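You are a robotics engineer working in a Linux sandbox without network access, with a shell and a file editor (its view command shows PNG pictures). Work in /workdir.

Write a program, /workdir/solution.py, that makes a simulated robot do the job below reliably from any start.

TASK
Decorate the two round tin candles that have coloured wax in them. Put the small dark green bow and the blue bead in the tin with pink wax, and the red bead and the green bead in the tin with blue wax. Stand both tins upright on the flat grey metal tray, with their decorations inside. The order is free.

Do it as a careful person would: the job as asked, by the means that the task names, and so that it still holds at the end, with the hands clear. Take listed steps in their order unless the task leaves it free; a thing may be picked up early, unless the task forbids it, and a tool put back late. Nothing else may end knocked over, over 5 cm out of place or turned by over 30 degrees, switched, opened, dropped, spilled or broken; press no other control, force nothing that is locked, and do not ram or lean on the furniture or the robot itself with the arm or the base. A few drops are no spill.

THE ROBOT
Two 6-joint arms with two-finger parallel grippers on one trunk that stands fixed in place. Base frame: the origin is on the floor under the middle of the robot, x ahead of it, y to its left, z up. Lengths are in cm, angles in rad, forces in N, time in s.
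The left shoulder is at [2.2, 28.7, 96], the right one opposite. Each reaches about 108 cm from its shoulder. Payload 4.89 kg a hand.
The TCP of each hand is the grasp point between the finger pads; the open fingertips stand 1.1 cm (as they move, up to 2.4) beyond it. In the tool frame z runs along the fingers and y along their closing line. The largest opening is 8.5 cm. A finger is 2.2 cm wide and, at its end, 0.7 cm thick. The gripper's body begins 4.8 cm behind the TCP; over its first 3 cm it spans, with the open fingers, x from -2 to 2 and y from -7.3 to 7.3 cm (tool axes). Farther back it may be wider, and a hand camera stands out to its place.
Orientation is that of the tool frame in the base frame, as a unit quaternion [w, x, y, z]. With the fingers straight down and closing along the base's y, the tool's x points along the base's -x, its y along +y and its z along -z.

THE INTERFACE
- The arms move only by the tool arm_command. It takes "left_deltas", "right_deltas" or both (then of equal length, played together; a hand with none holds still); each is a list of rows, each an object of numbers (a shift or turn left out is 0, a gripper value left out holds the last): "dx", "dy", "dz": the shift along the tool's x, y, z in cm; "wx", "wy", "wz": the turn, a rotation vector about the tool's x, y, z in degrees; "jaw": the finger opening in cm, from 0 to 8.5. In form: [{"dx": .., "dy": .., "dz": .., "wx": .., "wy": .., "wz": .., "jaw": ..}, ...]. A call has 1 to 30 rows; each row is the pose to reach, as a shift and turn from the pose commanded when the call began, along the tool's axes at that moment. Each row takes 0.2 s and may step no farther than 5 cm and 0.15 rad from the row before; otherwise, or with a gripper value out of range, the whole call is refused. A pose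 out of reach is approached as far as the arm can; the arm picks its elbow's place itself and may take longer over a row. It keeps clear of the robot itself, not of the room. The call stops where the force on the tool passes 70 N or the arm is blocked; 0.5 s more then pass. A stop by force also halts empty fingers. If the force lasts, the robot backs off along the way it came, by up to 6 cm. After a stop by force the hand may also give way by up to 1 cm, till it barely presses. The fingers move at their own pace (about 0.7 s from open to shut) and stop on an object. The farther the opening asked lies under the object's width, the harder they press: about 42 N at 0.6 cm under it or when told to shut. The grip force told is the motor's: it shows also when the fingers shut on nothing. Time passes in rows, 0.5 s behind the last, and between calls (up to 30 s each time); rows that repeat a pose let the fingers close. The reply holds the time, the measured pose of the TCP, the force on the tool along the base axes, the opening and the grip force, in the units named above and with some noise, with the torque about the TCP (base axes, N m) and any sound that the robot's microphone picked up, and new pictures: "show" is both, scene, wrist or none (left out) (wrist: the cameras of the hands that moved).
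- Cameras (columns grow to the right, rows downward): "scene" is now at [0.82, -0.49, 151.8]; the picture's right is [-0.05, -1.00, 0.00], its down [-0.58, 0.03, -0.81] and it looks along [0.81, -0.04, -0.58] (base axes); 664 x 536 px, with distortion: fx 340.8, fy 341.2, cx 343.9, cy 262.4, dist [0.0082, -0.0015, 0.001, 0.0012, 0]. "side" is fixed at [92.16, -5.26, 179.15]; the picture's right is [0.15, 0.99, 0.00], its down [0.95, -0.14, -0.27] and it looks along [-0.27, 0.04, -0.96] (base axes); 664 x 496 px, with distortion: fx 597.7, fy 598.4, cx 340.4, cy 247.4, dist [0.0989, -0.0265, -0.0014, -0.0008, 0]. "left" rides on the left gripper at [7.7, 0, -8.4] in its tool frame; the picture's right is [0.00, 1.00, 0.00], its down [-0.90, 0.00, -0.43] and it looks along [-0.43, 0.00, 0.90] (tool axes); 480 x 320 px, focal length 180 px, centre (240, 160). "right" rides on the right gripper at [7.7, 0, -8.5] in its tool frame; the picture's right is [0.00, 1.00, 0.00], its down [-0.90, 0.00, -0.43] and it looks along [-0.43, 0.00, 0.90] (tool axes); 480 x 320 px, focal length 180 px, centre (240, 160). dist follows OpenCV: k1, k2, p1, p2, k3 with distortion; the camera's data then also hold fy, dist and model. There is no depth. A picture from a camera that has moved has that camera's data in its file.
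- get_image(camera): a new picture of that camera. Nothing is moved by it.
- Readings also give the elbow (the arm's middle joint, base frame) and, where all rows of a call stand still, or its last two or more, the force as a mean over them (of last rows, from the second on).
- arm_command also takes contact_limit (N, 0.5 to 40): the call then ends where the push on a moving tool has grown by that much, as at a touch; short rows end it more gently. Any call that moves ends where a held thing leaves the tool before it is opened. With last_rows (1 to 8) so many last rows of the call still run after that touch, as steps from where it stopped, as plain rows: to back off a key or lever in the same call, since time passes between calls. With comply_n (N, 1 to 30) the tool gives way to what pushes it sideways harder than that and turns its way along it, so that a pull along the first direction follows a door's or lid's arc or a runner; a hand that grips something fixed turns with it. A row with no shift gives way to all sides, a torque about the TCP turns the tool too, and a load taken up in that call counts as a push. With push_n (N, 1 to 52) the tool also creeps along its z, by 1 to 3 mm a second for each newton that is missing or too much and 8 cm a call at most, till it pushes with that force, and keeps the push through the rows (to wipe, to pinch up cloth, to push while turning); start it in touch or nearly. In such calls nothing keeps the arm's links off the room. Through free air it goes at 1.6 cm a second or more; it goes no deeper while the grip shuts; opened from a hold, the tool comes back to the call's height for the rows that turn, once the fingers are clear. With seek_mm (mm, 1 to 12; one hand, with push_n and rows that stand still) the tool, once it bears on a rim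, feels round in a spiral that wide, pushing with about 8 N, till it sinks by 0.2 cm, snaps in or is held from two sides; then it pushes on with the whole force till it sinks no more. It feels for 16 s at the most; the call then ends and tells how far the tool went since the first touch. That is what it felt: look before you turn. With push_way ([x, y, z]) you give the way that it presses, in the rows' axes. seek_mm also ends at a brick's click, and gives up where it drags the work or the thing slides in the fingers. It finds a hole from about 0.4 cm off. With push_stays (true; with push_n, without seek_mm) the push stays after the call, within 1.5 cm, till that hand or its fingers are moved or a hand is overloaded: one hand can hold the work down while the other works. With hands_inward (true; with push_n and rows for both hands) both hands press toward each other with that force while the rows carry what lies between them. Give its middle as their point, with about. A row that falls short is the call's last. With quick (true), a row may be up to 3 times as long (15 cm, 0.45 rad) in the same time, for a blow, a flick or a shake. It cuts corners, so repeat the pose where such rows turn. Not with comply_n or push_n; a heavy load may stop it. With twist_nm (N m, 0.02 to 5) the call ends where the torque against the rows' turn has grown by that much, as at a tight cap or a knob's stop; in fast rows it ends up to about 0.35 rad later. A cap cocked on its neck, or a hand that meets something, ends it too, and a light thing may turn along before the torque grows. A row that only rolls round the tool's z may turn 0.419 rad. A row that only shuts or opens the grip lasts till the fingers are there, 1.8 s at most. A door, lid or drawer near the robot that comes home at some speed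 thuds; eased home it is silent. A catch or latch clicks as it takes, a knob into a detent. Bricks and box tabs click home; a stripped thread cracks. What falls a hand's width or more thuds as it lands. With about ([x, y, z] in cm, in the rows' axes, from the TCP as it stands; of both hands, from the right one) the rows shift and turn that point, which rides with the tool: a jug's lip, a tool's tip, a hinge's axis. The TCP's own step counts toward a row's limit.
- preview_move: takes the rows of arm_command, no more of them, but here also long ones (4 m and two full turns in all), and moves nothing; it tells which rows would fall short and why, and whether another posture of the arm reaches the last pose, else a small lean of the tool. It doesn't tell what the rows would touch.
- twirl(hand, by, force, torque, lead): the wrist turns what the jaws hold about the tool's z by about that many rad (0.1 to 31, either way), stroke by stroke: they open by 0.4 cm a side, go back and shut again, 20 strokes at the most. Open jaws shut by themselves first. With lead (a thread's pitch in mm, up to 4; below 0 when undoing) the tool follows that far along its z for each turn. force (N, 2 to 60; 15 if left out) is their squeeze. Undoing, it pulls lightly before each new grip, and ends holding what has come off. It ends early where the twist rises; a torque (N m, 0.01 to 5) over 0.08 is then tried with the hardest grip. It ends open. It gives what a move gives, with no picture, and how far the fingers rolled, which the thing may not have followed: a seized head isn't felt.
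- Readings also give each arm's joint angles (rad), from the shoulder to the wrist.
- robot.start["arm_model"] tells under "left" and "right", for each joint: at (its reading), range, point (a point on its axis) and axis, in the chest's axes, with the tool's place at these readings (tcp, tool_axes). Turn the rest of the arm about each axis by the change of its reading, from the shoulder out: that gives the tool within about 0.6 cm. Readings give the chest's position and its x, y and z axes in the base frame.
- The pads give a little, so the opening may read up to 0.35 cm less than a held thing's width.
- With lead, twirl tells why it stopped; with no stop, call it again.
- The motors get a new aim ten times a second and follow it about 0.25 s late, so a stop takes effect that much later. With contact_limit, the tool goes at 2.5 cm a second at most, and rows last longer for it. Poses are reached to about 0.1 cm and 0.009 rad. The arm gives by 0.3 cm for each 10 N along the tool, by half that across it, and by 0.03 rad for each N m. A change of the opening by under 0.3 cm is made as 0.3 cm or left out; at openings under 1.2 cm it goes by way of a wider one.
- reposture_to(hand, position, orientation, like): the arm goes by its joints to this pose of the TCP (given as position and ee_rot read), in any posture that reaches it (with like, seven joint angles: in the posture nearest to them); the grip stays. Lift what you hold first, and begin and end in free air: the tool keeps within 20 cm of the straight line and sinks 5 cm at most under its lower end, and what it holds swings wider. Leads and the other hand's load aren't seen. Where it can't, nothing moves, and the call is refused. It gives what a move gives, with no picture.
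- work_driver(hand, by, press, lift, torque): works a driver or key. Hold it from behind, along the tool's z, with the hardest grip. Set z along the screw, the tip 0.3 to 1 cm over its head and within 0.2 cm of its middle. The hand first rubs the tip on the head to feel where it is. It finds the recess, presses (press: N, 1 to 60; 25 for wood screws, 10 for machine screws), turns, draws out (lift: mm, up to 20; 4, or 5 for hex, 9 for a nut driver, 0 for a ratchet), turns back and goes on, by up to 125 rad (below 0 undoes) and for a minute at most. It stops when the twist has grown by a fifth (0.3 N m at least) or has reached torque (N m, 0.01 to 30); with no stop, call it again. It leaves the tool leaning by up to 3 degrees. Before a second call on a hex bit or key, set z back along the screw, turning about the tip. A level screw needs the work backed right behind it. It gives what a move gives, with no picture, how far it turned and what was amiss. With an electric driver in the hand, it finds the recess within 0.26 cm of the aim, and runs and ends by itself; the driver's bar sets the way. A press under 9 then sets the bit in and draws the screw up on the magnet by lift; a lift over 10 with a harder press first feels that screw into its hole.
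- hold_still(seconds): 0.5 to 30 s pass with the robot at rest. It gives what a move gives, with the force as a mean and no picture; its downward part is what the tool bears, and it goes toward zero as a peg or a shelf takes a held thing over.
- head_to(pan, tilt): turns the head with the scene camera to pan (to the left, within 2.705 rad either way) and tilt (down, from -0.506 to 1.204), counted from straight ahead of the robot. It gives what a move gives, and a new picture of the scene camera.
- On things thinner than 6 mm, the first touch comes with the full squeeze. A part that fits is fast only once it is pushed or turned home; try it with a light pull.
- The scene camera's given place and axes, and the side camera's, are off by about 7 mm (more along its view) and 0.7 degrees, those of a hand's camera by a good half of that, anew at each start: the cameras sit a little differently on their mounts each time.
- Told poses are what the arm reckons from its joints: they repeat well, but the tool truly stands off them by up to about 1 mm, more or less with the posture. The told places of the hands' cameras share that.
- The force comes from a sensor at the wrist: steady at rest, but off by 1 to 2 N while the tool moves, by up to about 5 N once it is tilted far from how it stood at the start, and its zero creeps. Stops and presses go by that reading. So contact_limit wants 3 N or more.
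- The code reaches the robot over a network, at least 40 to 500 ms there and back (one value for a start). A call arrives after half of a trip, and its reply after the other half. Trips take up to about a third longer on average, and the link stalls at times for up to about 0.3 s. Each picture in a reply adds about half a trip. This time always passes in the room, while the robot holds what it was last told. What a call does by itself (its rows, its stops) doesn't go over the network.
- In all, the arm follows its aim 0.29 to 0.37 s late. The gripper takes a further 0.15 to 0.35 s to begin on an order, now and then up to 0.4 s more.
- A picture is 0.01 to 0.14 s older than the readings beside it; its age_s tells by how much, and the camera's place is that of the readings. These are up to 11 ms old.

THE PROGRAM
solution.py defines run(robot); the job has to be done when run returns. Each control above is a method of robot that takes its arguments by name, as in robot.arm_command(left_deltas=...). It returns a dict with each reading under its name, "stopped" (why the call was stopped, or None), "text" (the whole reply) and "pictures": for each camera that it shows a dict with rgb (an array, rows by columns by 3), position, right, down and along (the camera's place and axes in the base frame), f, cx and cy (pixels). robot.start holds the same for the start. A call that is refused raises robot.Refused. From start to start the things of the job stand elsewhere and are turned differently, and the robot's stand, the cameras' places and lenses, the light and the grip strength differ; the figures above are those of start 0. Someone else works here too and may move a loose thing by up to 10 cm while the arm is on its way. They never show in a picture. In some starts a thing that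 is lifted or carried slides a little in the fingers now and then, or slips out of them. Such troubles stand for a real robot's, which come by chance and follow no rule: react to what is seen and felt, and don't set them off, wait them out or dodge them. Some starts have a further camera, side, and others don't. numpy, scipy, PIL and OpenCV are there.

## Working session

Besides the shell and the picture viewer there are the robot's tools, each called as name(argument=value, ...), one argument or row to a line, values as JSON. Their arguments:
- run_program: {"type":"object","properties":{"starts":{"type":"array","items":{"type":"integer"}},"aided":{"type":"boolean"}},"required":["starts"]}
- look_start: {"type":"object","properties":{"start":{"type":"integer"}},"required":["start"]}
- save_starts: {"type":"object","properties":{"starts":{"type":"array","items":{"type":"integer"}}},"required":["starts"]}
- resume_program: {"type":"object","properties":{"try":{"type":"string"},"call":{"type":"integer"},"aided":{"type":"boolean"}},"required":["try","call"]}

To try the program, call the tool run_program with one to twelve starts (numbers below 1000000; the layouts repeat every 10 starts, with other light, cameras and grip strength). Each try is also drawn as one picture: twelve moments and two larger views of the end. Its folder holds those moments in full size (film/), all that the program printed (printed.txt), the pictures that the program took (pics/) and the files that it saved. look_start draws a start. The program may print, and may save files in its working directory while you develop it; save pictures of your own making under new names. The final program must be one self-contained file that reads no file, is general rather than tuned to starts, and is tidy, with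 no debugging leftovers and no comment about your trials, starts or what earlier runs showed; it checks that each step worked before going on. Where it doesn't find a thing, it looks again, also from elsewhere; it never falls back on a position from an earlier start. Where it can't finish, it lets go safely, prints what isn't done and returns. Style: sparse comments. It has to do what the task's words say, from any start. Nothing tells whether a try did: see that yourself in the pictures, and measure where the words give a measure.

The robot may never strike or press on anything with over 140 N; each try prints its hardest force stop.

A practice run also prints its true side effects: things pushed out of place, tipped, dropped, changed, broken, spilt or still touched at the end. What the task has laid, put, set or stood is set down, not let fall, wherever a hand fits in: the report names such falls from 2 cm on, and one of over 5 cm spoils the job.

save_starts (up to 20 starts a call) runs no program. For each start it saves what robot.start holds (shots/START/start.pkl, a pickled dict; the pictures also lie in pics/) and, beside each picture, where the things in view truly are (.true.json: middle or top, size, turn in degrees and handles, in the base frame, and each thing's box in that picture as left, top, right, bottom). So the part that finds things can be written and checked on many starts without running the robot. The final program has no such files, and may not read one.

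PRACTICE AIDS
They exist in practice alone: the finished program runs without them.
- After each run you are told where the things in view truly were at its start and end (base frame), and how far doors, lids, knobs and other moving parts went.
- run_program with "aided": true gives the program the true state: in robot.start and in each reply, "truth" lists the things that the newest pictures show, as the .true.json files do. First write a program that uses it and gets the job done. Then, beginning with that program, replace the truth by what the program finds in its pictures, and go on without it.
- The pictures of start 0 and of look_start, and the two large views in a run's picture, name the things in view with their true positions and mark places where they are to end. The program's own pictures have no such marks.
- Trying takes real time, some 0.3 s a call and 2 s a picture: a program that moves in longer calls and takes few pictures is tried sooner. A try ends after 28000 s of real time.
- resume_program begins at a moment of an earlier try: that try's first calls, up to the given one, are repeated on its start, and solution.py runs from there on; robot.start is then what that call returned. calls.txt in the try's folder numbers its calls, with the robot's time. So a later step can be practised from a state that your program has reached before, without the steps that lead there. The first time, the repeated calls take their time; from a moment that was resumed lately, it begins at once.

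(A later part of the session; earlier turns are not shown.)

View /workdir/v/a.png

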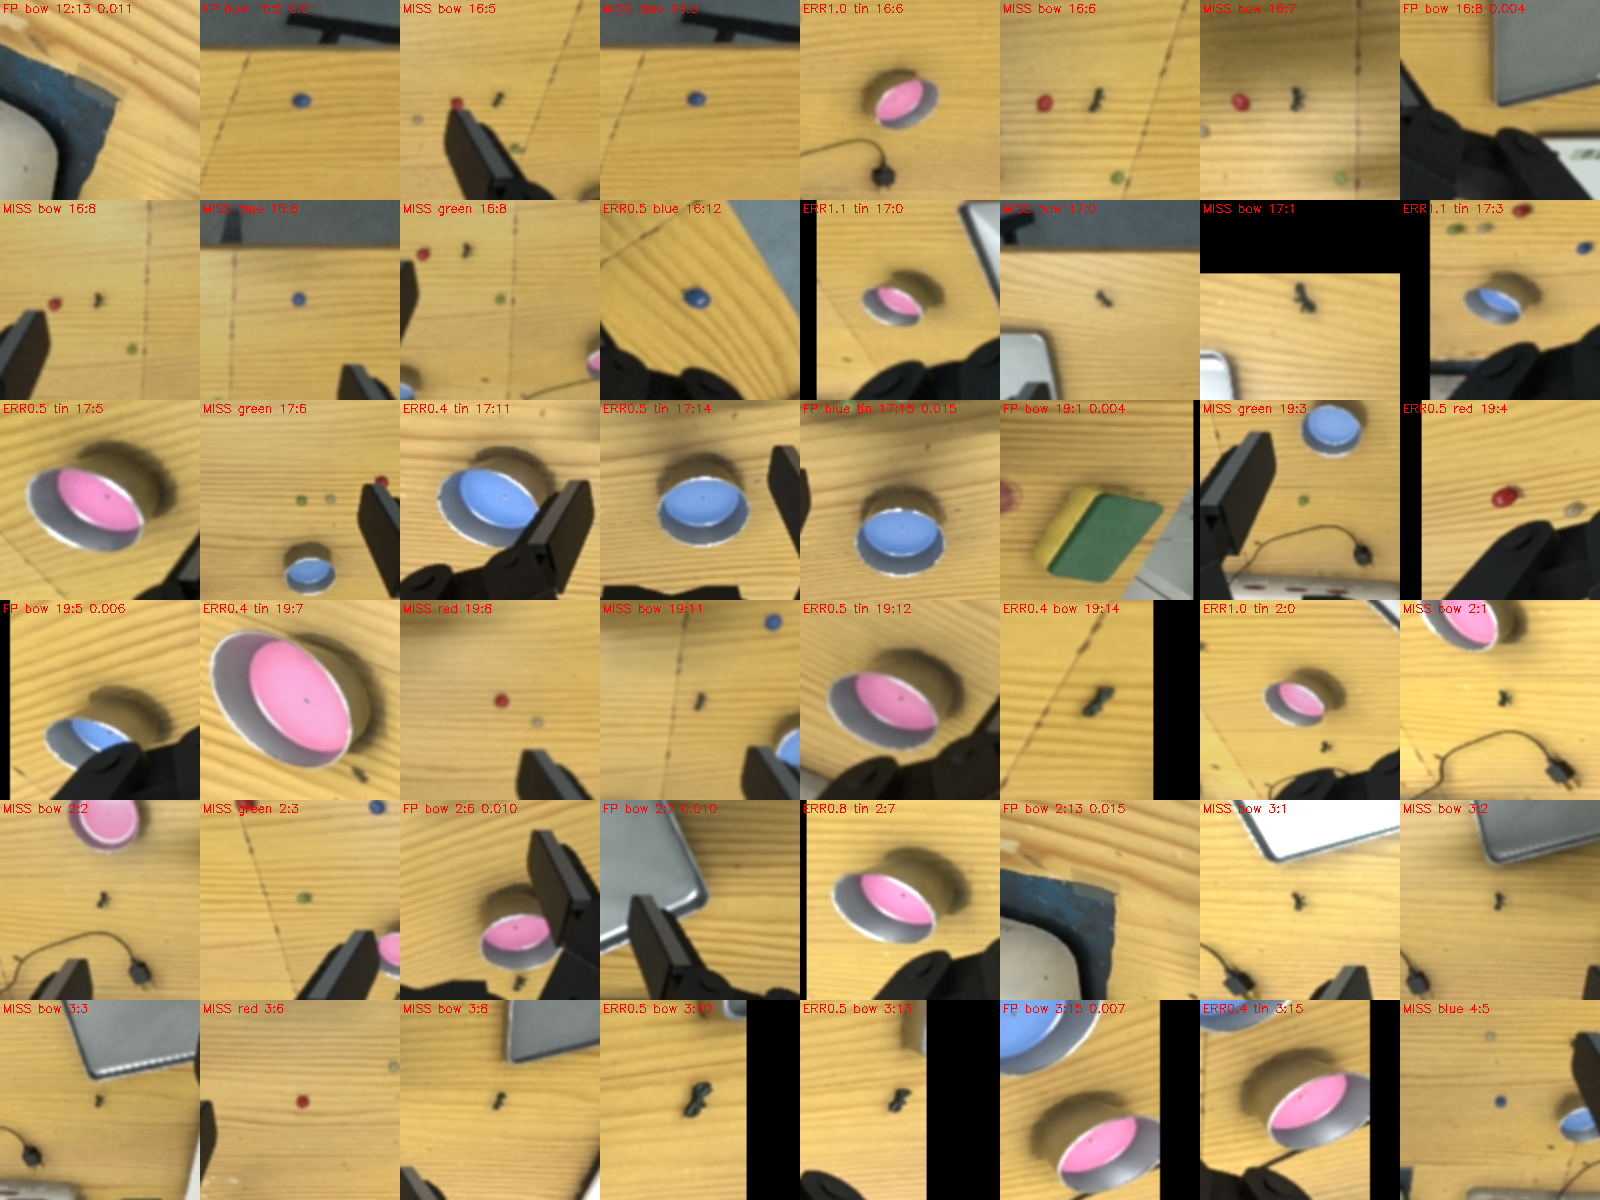

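View /workdir/v/b.png

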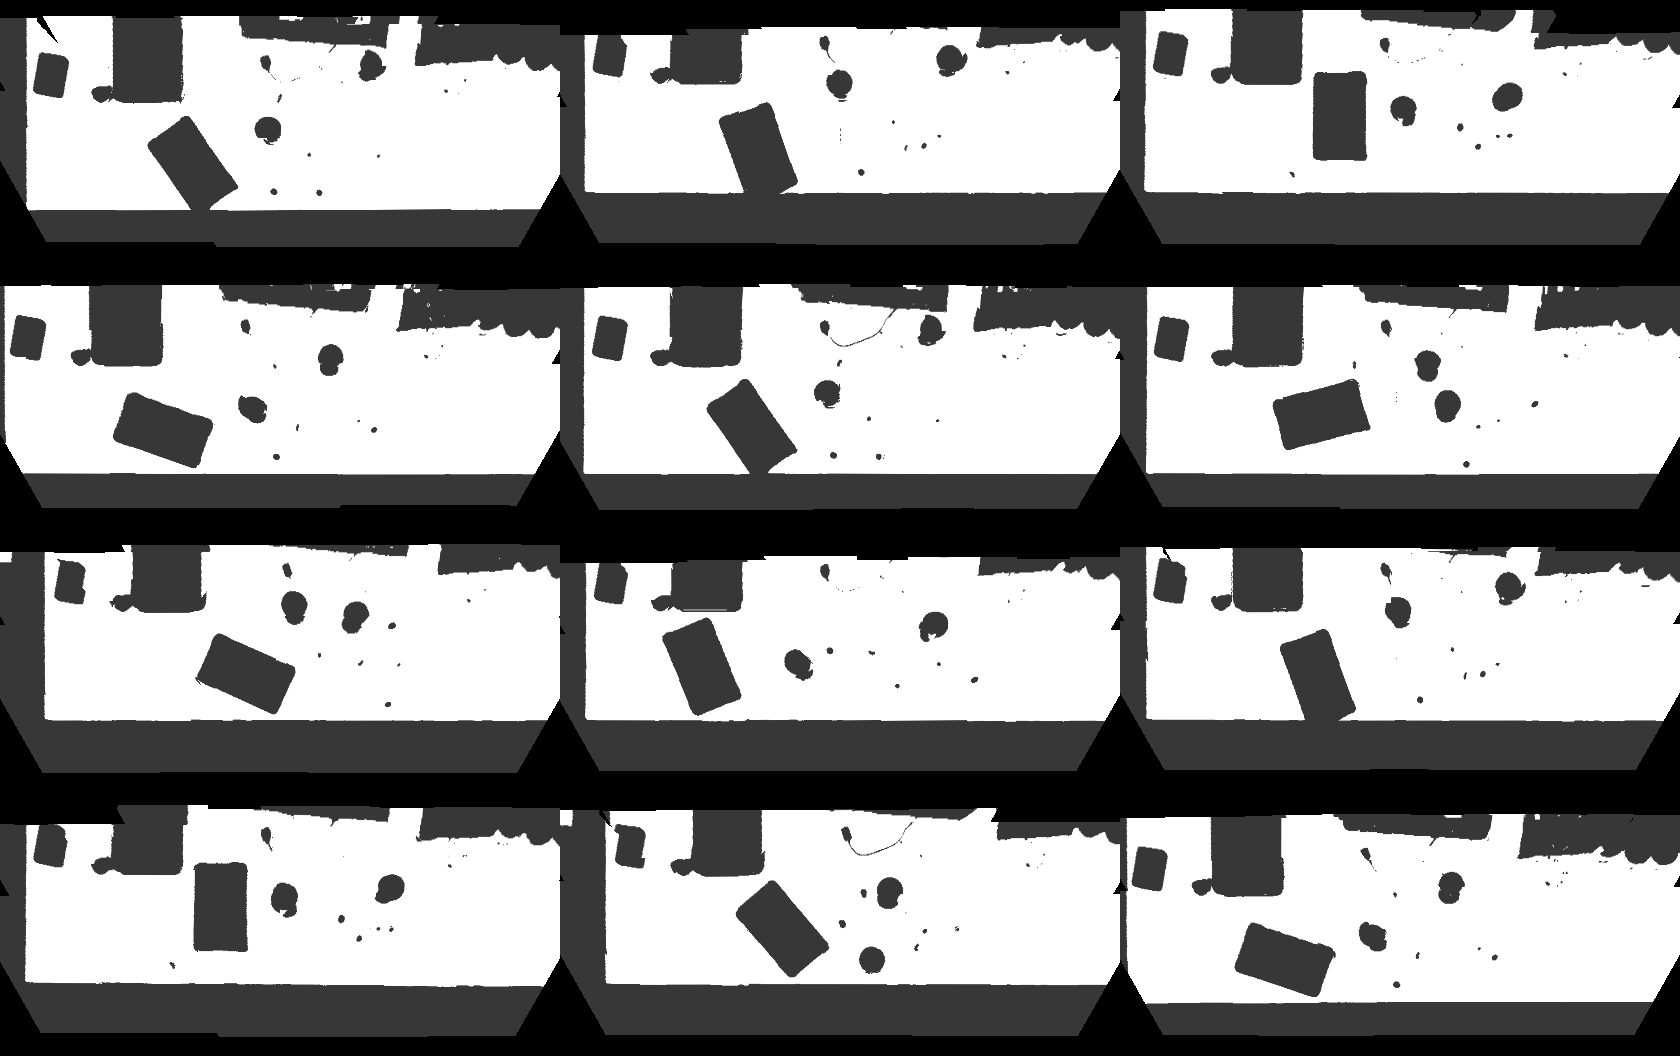

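```bash
cd /workdir && ls && cat p1.py
```

```text
aided1.py
cal.py
data.py
ev.py
explib.py
mont.py
p1.py
pics
runs
shots
solution.py
start0
stats.py
tl.py
v
"""Put the decorations into the two wax-filled tins and stand the tins on the tray.

Everything is found with the hand cameras. Lengths are in cm, in the base frame.
"""
import itertools
from collections import namedtuple

import cv2
import numpy as np
from scipy import ndimage
from scipy.spatial.transform import Rotation

TRAY, BOW = "tray", "bow"
DECORATIONS = {"pink tin": (BOW, "blue bead"), "blue tin": ("red bead", "green bead")}
TINS = tuple(DECORATIONS)
WIDTH = {BOW: 1.2, "blue bead": 1.33, "red bead": 1.33, "green bead": 1.15, "pink tin": 5.6, "blue tin": 5.6}
TIN_RADIUS, TIN_HEIGHT, WAX_LEVEL = 2.75, 2.6, 1.3
TRAY_HALF, TRAY_FLOOR, TRAY_HEIGHT = np.array([11.0, 6.5]), 0.4, 1.1
USUAL_TABLE_HEIGHT = 75.0
WOOD_COLOUR = np.array([200, 167, 96]) / 255

PAD_HALF, PAD_THICK, PAD_LENGTH = 1.1, 0.75, 3.75
FULL_JAW = 8.5

CELL = 0.25
GRID = np.stack(np.meshgrid(np.arange(46, 112, CELL), np.arange(-70, 70, CELL), indexing="ij"), -1)

Sighting = namedtuple("Sighting", "xy yaw score")


def unit(angle):
    return np.stack([np.cos(angle), np.sin(angle)], -1)


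def distance(a, b):
    return np.linalg.norm(np.asarray(a)[..., :2] - np.asarray(b)[..., :2], axis=-1)


def at_height(xy, z):
    xy = np.asarray(xy, float)
    return np.concatenate([xy, np.full(xy.shape[:-1] + (1,), z)], -1)


def lattice(span, count, dims=2):
    return np.stack(np.meshgrid(*[np.linspace(-span, span, count)] * dims), -1).reshape(-1, dims)


def box_distance(points, centre, yaw, half):
    """Signed distance from a turned rectangle, negative inside."""
    local = np.abs((points - centre) @ np.array([unit(yaw), unit(yaw + np.pi / 2)]).T) - half
    return np.linalg.norm(np.maximum(local, 0), axis=-1) + np.minimum(local.max(-1), 0)


def tip_length(jaw):
    """How far the fingertips stand beyond the TCP."""
    return float(np.interp(jaw, [1.5, 3, 4, 5.6, 6.5, 7.5, 8.5], [2.28, 2.2, 2.11, 1.84, 1.64, 1.32, 0.94]))


class Camera:
    """Geometry of one shot of a hand camera."""

    def __init__(self, shot, mount_error=np.zeros(3)):
        self.tcp, self.tool, self.jaw = shot["tcp"], shot["tool"], shot["jaw"]
        self.eye = shot["position"] + self.tool @ mount_error
        self.axes = np.array([shot["right"], shot["down"], shot["along"]])
        self.focal, self.centre = shot["f"], np.array([shot["cx"], shot["cy"]]) - 0.5

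    def pixel(self, points):
        local = (points - self.eye) @ self.axes.T
        return self.centre + self.focal * local[..., :2] / np.maximum(local[..., 2:], 1e-3)

    def tool_pixel(self, points):
        return self.pixel(self.tcp + np.asarray(points) @ self.tool.T)

    def ground(self, pixels, z):
        rays = at_height((pixels - self.centre) / self.focal, 1.0) @ self.axes
        return (self.eye + rays * (z - self.eye[2]) / np.minimum(rays[..., 2:], -1e-3))[..., :2]


def sample(layer, pixels):
    return ndimage.map_coordinates(layer, [pixels[..., 1], pixels[..., 0]], order=1, output=np.float32)


def find_mount_error(shots):
    """How far a hand camera sits from its told place, from the outline of the open finger pads."""
    red = np.max([shot["rgb"][..., 0] for shot in shots], 0).astype(np.float32)
    red = cv2.GaussianBlur(np.clip(red, 70, 170), (0, 0), 0.8)
    camera = Camera(shots[0])
    x, inner, tip = PAD_HALF - 0.12, FULL_JAW / 2, 1.05
    outer = inner + PAD_THICK
    outline = np.array([[x, outer, tip - 1], [x, outer, tip], [x, inner, tip], [-x, inner, tip], [-x, inner, tip - 2]])
    points, normals = [], []
    for side in (1, -1):
        corners = outline * [1, side, 1]
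        for a, b in zip(corners, corners[1:]):
            du, dv = camera.tool_pixel(b) - camera.tool_pixel(a)
            points += list(np.linspace(a, b, 10)[1:-1])
            normals += [side * np.array([-dv, du]) / np.hypot(du, dv)] * 8
    error = np.zeros(3)
    for span, count in ((1.4, 29), (0.12, 13)):
        trials = error + lattice(span, count, 3)
        pixels = camera.tool_pixel(np.array(points) - trials[:, None])
        error = trials[(sample(red, pixels + normals) - sample(red, pixels - normals)).mean(1).argmax()]
    return error


class Picture(Camera):
    """A shot, colour-balanced on the table's wood and sorted into colours."""

    def __init__(self, shot, mount_error, table):
        super().__init__(shot, mount_error)
        self.table = table
        rgb = shot["rgb"].astype(np.float32) / 255
        hue, sat, val = cv2.split(cv2.cvtColor(rgb, cv2.COLOR_RGB2HSV))
        wood = (abs(hue - 42) < 16) & (sat > 0.3) & (val > 0.3)
        if wood.sum() > 1000:
            rgb = rgb * (WOOD_COLOUR / np.median(rgb[wood], 0)).astype(np.float32)
        self.rgb = cv2.GaussianBlur(rgb, (0, 0), 0.7)
        hue, sat, val = cv2.split(cv2.cvtColor(self.rgb, cv2.COLOR_RGB2HSV))
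        self.shade = val / self.surroundings(val)
        self.wood = (abs(hue - 41) < 13) & (sat > np.maximum(0.25, 0.76 * self.surroundings(sat))) & (self.shade > 0.6)
        self.unhidden = self.unhidden_mask(shot["holds_tin"])
        red = ((hue < 15) | (hue > 350)) & (sat > 0.52)
        blue = (abs(hue - 218) < 28) & (sat > 0.22) & (val > 0.25)
        self.colours = {
            "red bead": red,
            "blue bead": blue,
            "green bead": (hue > 55) & (hue < 115) & (sat > 0.24) & (val > 0.3) & (val < 0.8) & (self.shade > 0.5),
            BOW: (self.shade < 0.58) & (val < 0.45) & ~red & ~blue,
            "pink tin": (abs(hue - 330) < 22) & (sat > 0.2) & (val > 0.35),
            "blue tin": blue & (val > 0.33),
        }
        self.glare = (val > 0.85) & (sat < 0.25)

    @staticmethod
    def surroundings(layer):
        return np.maximum(cv2.medianBlur(np.clip(layer * 200, 0, 255).astype(np.uint8), 45), 1) / np.float32(200)

    def unhidden_mask(self, holds_tin):
        tip, inner = tip_length(self.jaw), self.jaw / 2
        root = tip - PAD_LENGTH
        parts = []
        for side in (1, -1):
            parts.append(((-1.2, 1.2), (side * (inner - 0.05), side * (inner + 0.85)), (tip + 0.05, root)))
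            parts.append(((-1.4, 1.4), (side * (inner + 0.7), side * (inner + 1.5)), (tip - 1.0, root)))
        if holds_tin:
            parts.append(((-3.0, 3.0), (-inner, inner), (tip + 1.3, tip - 2.6)))
        mask = np.ones(self.shade.shape, np.uint8)
        for part in parts:
            corners = self.tool_pixel(list(itertools.product(*part)))
            cv2.fillConvexPoly(mask, cv2.convexHull(np.round(corners).astype(np.int32)), 0)
        mask[int(self.tool_pixel([PAD_HALF, 0, root])[1]):] = 0
        return mask > 0

    def read(self, layer, xy, height):
        return sample(layer, self.pixel(at_height(xy, self.table + height)))

    def sees(self, xy, height):
        drop = self.eye[2] - self.table
        return (self.read(self.unhidden, xy, height) > 0.99) & (distance(xy, self.eye) < 2.2 * drop)

    def blobs(self, name, height):
        """Patches of a thing's colour, each as points on a level plane."""
        labels, _ = ndimage.label(self.colours[name] & self.unhidden)
        for label, box in enumerate(ndimage.find_objects(labels), 1):
            rows, cols = np.nonzero(labels[box] == label)
            if 8 <= len(rows) <= 9000:
                pixels = np.stack([cols + box[1].start, rows + box[0].start], -1)
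                points = self.ground(pixels, self.table + height)
                if self.sees(points.mean(0)[None], height)[0]:
                    yield points

    def find_decoration(self, name, tray):
        """The likeliest sighting of a bead or the bow lying on the table or the tray."""
        found = []
        height = 0.3 if name == BOW else WIDTH[name] / 2
        for points in self.blobs(name, height):
            xy = points.mean(0)
            on_tray = lies_on(tray, xy, 0.5)
            level = height + TRAY_FLOOR * on_tray
            drop = self.eye[2] - self.table
            points = points + (self.eye[:2] - points) * (level - height) / (drop - height)
            xy = points.mean(0)
            spread, axes = np.linalg.eigh(np.cov(points.T))
            short, long = 4 * np.sqrt(np.maximum(spread, 1e-6))
            steepness = drop / np.hypot(drop, distance(xy, self.eye))
            if name == BOW:
                misfit = np.hypot(np.log(long / 2.25) / 0.3, np.log(short / 1.2) / 0.55)
                misfit = max(misfit, self.read(self.shade, points, level).min() / 0.5)
            else:
                misfit = np.hypot(np.log(short / WIDTH[name]), np.log(long * steepness / WIDTH[name])) / 0.5
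            ring = xy + unit(np.linspace(0, 2 * np.pi, 32, endpoint=False)) * (long / 2 + 0.5)
            seen = self.sees(ring, level)
            if misfit > 1 or seen.mean() < 0.6 or self.read(self.colours[name], ring[seen], level).mean() > 0.12:
                continue
            bare = self.read(self.wood, ring[seen], level).mean()
            if bare > 0.5 or on_tray:
                score = (1.2 - misfit) * max(bare, 0.3) * seen.mean() * steepness / drop
                found.append(Sighting(xy, np.arctan2(axes[1, 1], axes[0, 1]), score))
        return max(found, key=lambda s: s.score, default=None)

    def fit_rim(self, xy, height):
        """Centre and contrast of the tin's rim that fits best near xy."""
        spokes = unit(np.linspace(0, 2 * np.pi, 48, endpoint=False))
        gap = max(0.18, 2 * np.linalg.norm(at_height(xy, self.table + height) - self.eye) / self.focal)
        for span, count in ((2.1, 29), (0.2, 11)):
            centres = (xy + lattice(span, count))[:, None]
            inner, rim, outer = (
                np.stack([self.read(self.rgb[..., c], centres + spokes * r, height) for c in range(3)], -1)
                for r in (TIN_RADIUS - gap, TIN_RADIUS, TIN_RADIUS + gap))
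            steps = [np.linalg.norm(rim - side, axis=-1) / (rim.mean(-1) + side.mean(-1) + 0.1) for side in (inner, outer)]
            contrast = sum(step / (step + 0.15) for step in steps) / 2
            seen = self.sees(centres + spokes * (TIN_RADIUS + gap), height)
            scores = (contrast * seen).sum(1) / np.maximum(seen.sum(1), 0.6 * len(spokes))
            xy = centres[scores.argmax(), 0]
        return xy, scores.max()

    def wax_surface(self, xy, floor):
        """Points of a tin's wax that this picture shows through the rim."""
        points = xy + lattice(2.3, 47)
        through = self.ground(self.pixel(at_height(points, self.table + floor + WAX_LEVEL)), self.table + floor + TIN_HEIGHT)
        inside = (distance(points, xy) < 2.3) & (distance(through, xy) < TIN_RADIUS - 0.3)
        return points[inside & self.sees(points, floor + WAX_LEVEL)]

    def find_tin(self, name, tray):
        """The likeliest sighting of the upright tin with that wax."""
        found = []
        for points in self.blobs(name, (WAX_LEVEL + TIN_HEIGHT) / 2):
            extent = np.ptp(points, axis=0)
            if not (2.2 < extent.max() < 7.5 and extent.min() > 1.0):
                continue
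            floor = TRAY_FLOOR * lies_on(tray, points.mean(0))
            xy, contrast = self.fit_rim(points.mean(0), floor + TIN_HEIGHT)
            wax = self.wax_surface(xy, floor)
            ring = xy + unit(np.linspace(0, 2 * np.pi, 32, endpoint=False)) * (TIN_RADIUS + 0.9)
            ring = ring[self.sees(ring, floor + TIN_HEIGHT)]
            if contrast < 0.33 or len(wax) < 400 or len(ring) < 14:
                continue
            coloured = self.read(self.colours[name], wax, floor + WAX_LEVEL).mean()
            shiny = self.read(self.glare, wax, floor + WAX_LEVEL).mean()
            bare = self.read(self.wood, ring, floor + TIN_HEIGHT).mean()
            if coloured > 0.15 and coloured + shiny > 0.45 and (bare > 0.3 or floor):
                nearness = 1 / np.linalg.norm(at_height(xy, self.table) - self.eye)
                found.append(Sighting(xy, 0.0, contrast * nearness * len(ring) / 32))
        return max(found, key=lambda s: s.score, default=None)

    def find(self, name, tray):
        return self.find_tin(name, tray) if name in TINS else self.find_decoration(name, tray)

    def find_in_wax(self, name, tin_xy, floor):
        """Where a decoration stands out of a tin's wax, or None."""
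        wax = self.wax_surface(tin_xy, floor)
        points = wax[self.read(self.colours[name], wax, floor + WAX_LEVEL) > 0.5]
        return points.mean(0) if len(points) >= 20 else None


def lies_on(tray, xy, margin=0.0):
    return tray is not None and bool(box_distance(xy, tray.xy, tray.yaw, TRAY_HALF) < -margin)


class TableMap:
    """Where bare table was last seen, on GRID."""

    def __init__(self):
        self.bare = np.zeros(GRID.shape[:2], np.float32)
        self.known = np.zeros(GRID.shape[:2], bool)

    def add(self, picture):
        near = distance(GRID, picture.eye) < 1.3 * (picture.eye[2] - picture.table)
        fresh = picture.sees(GRID, TRAY_HEIGHT) & (near | ~self.known)
        self.bare[fresh] = picture.read(picture.wood, GRID[fresh], TRAY_HEIGHT)
        self.known |= fresh

    def occupied(self):
        return ndimage.binary_opening(self.bare < 0.5, np.ones((2, 2))) | ~self.known

    def find_tray(self):
        """The tray-sized rectangle that holds no wood and is best framed by it."""
        reach = int(14.5 / CELL)
        window = np.stack(np.meshgrid(*[np.arange(-reach, reach + 1) * CELL] * 2, indexing="ij"), -1)
        filled = np.maximum(self.bare, ~self.known).astype(np.float32)
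        best = Sighting(None, 0.0, -np.inf)
        for yaw in np.radians(np.arange(0, 180, 2)):
            edge = box_distance(window, 0, yaw, TRAY_HALF - 1) - 1
            frame, border, body = (edge > 0) & (edge < 0.9), (edge < 0) & (edge > -0.9), edge < -0.9
            score = sum(weight * cv2.filter2D(layer, -1, (part / part.sum()).astype(np.float32), borderType=cv2.BORDER_CONSTANT)
                        for layer, part, weight in ((self.bare, frame, 1), (filled, border, -1), (filled, body, -2)))
            cell = np.unravel_index(score.argmax(), score.shape)
            if score[cell] > best.score:
                best = Sighting(GRID[cell], yaw, score[cell])
        return best if best.score > 0.55 else None
```

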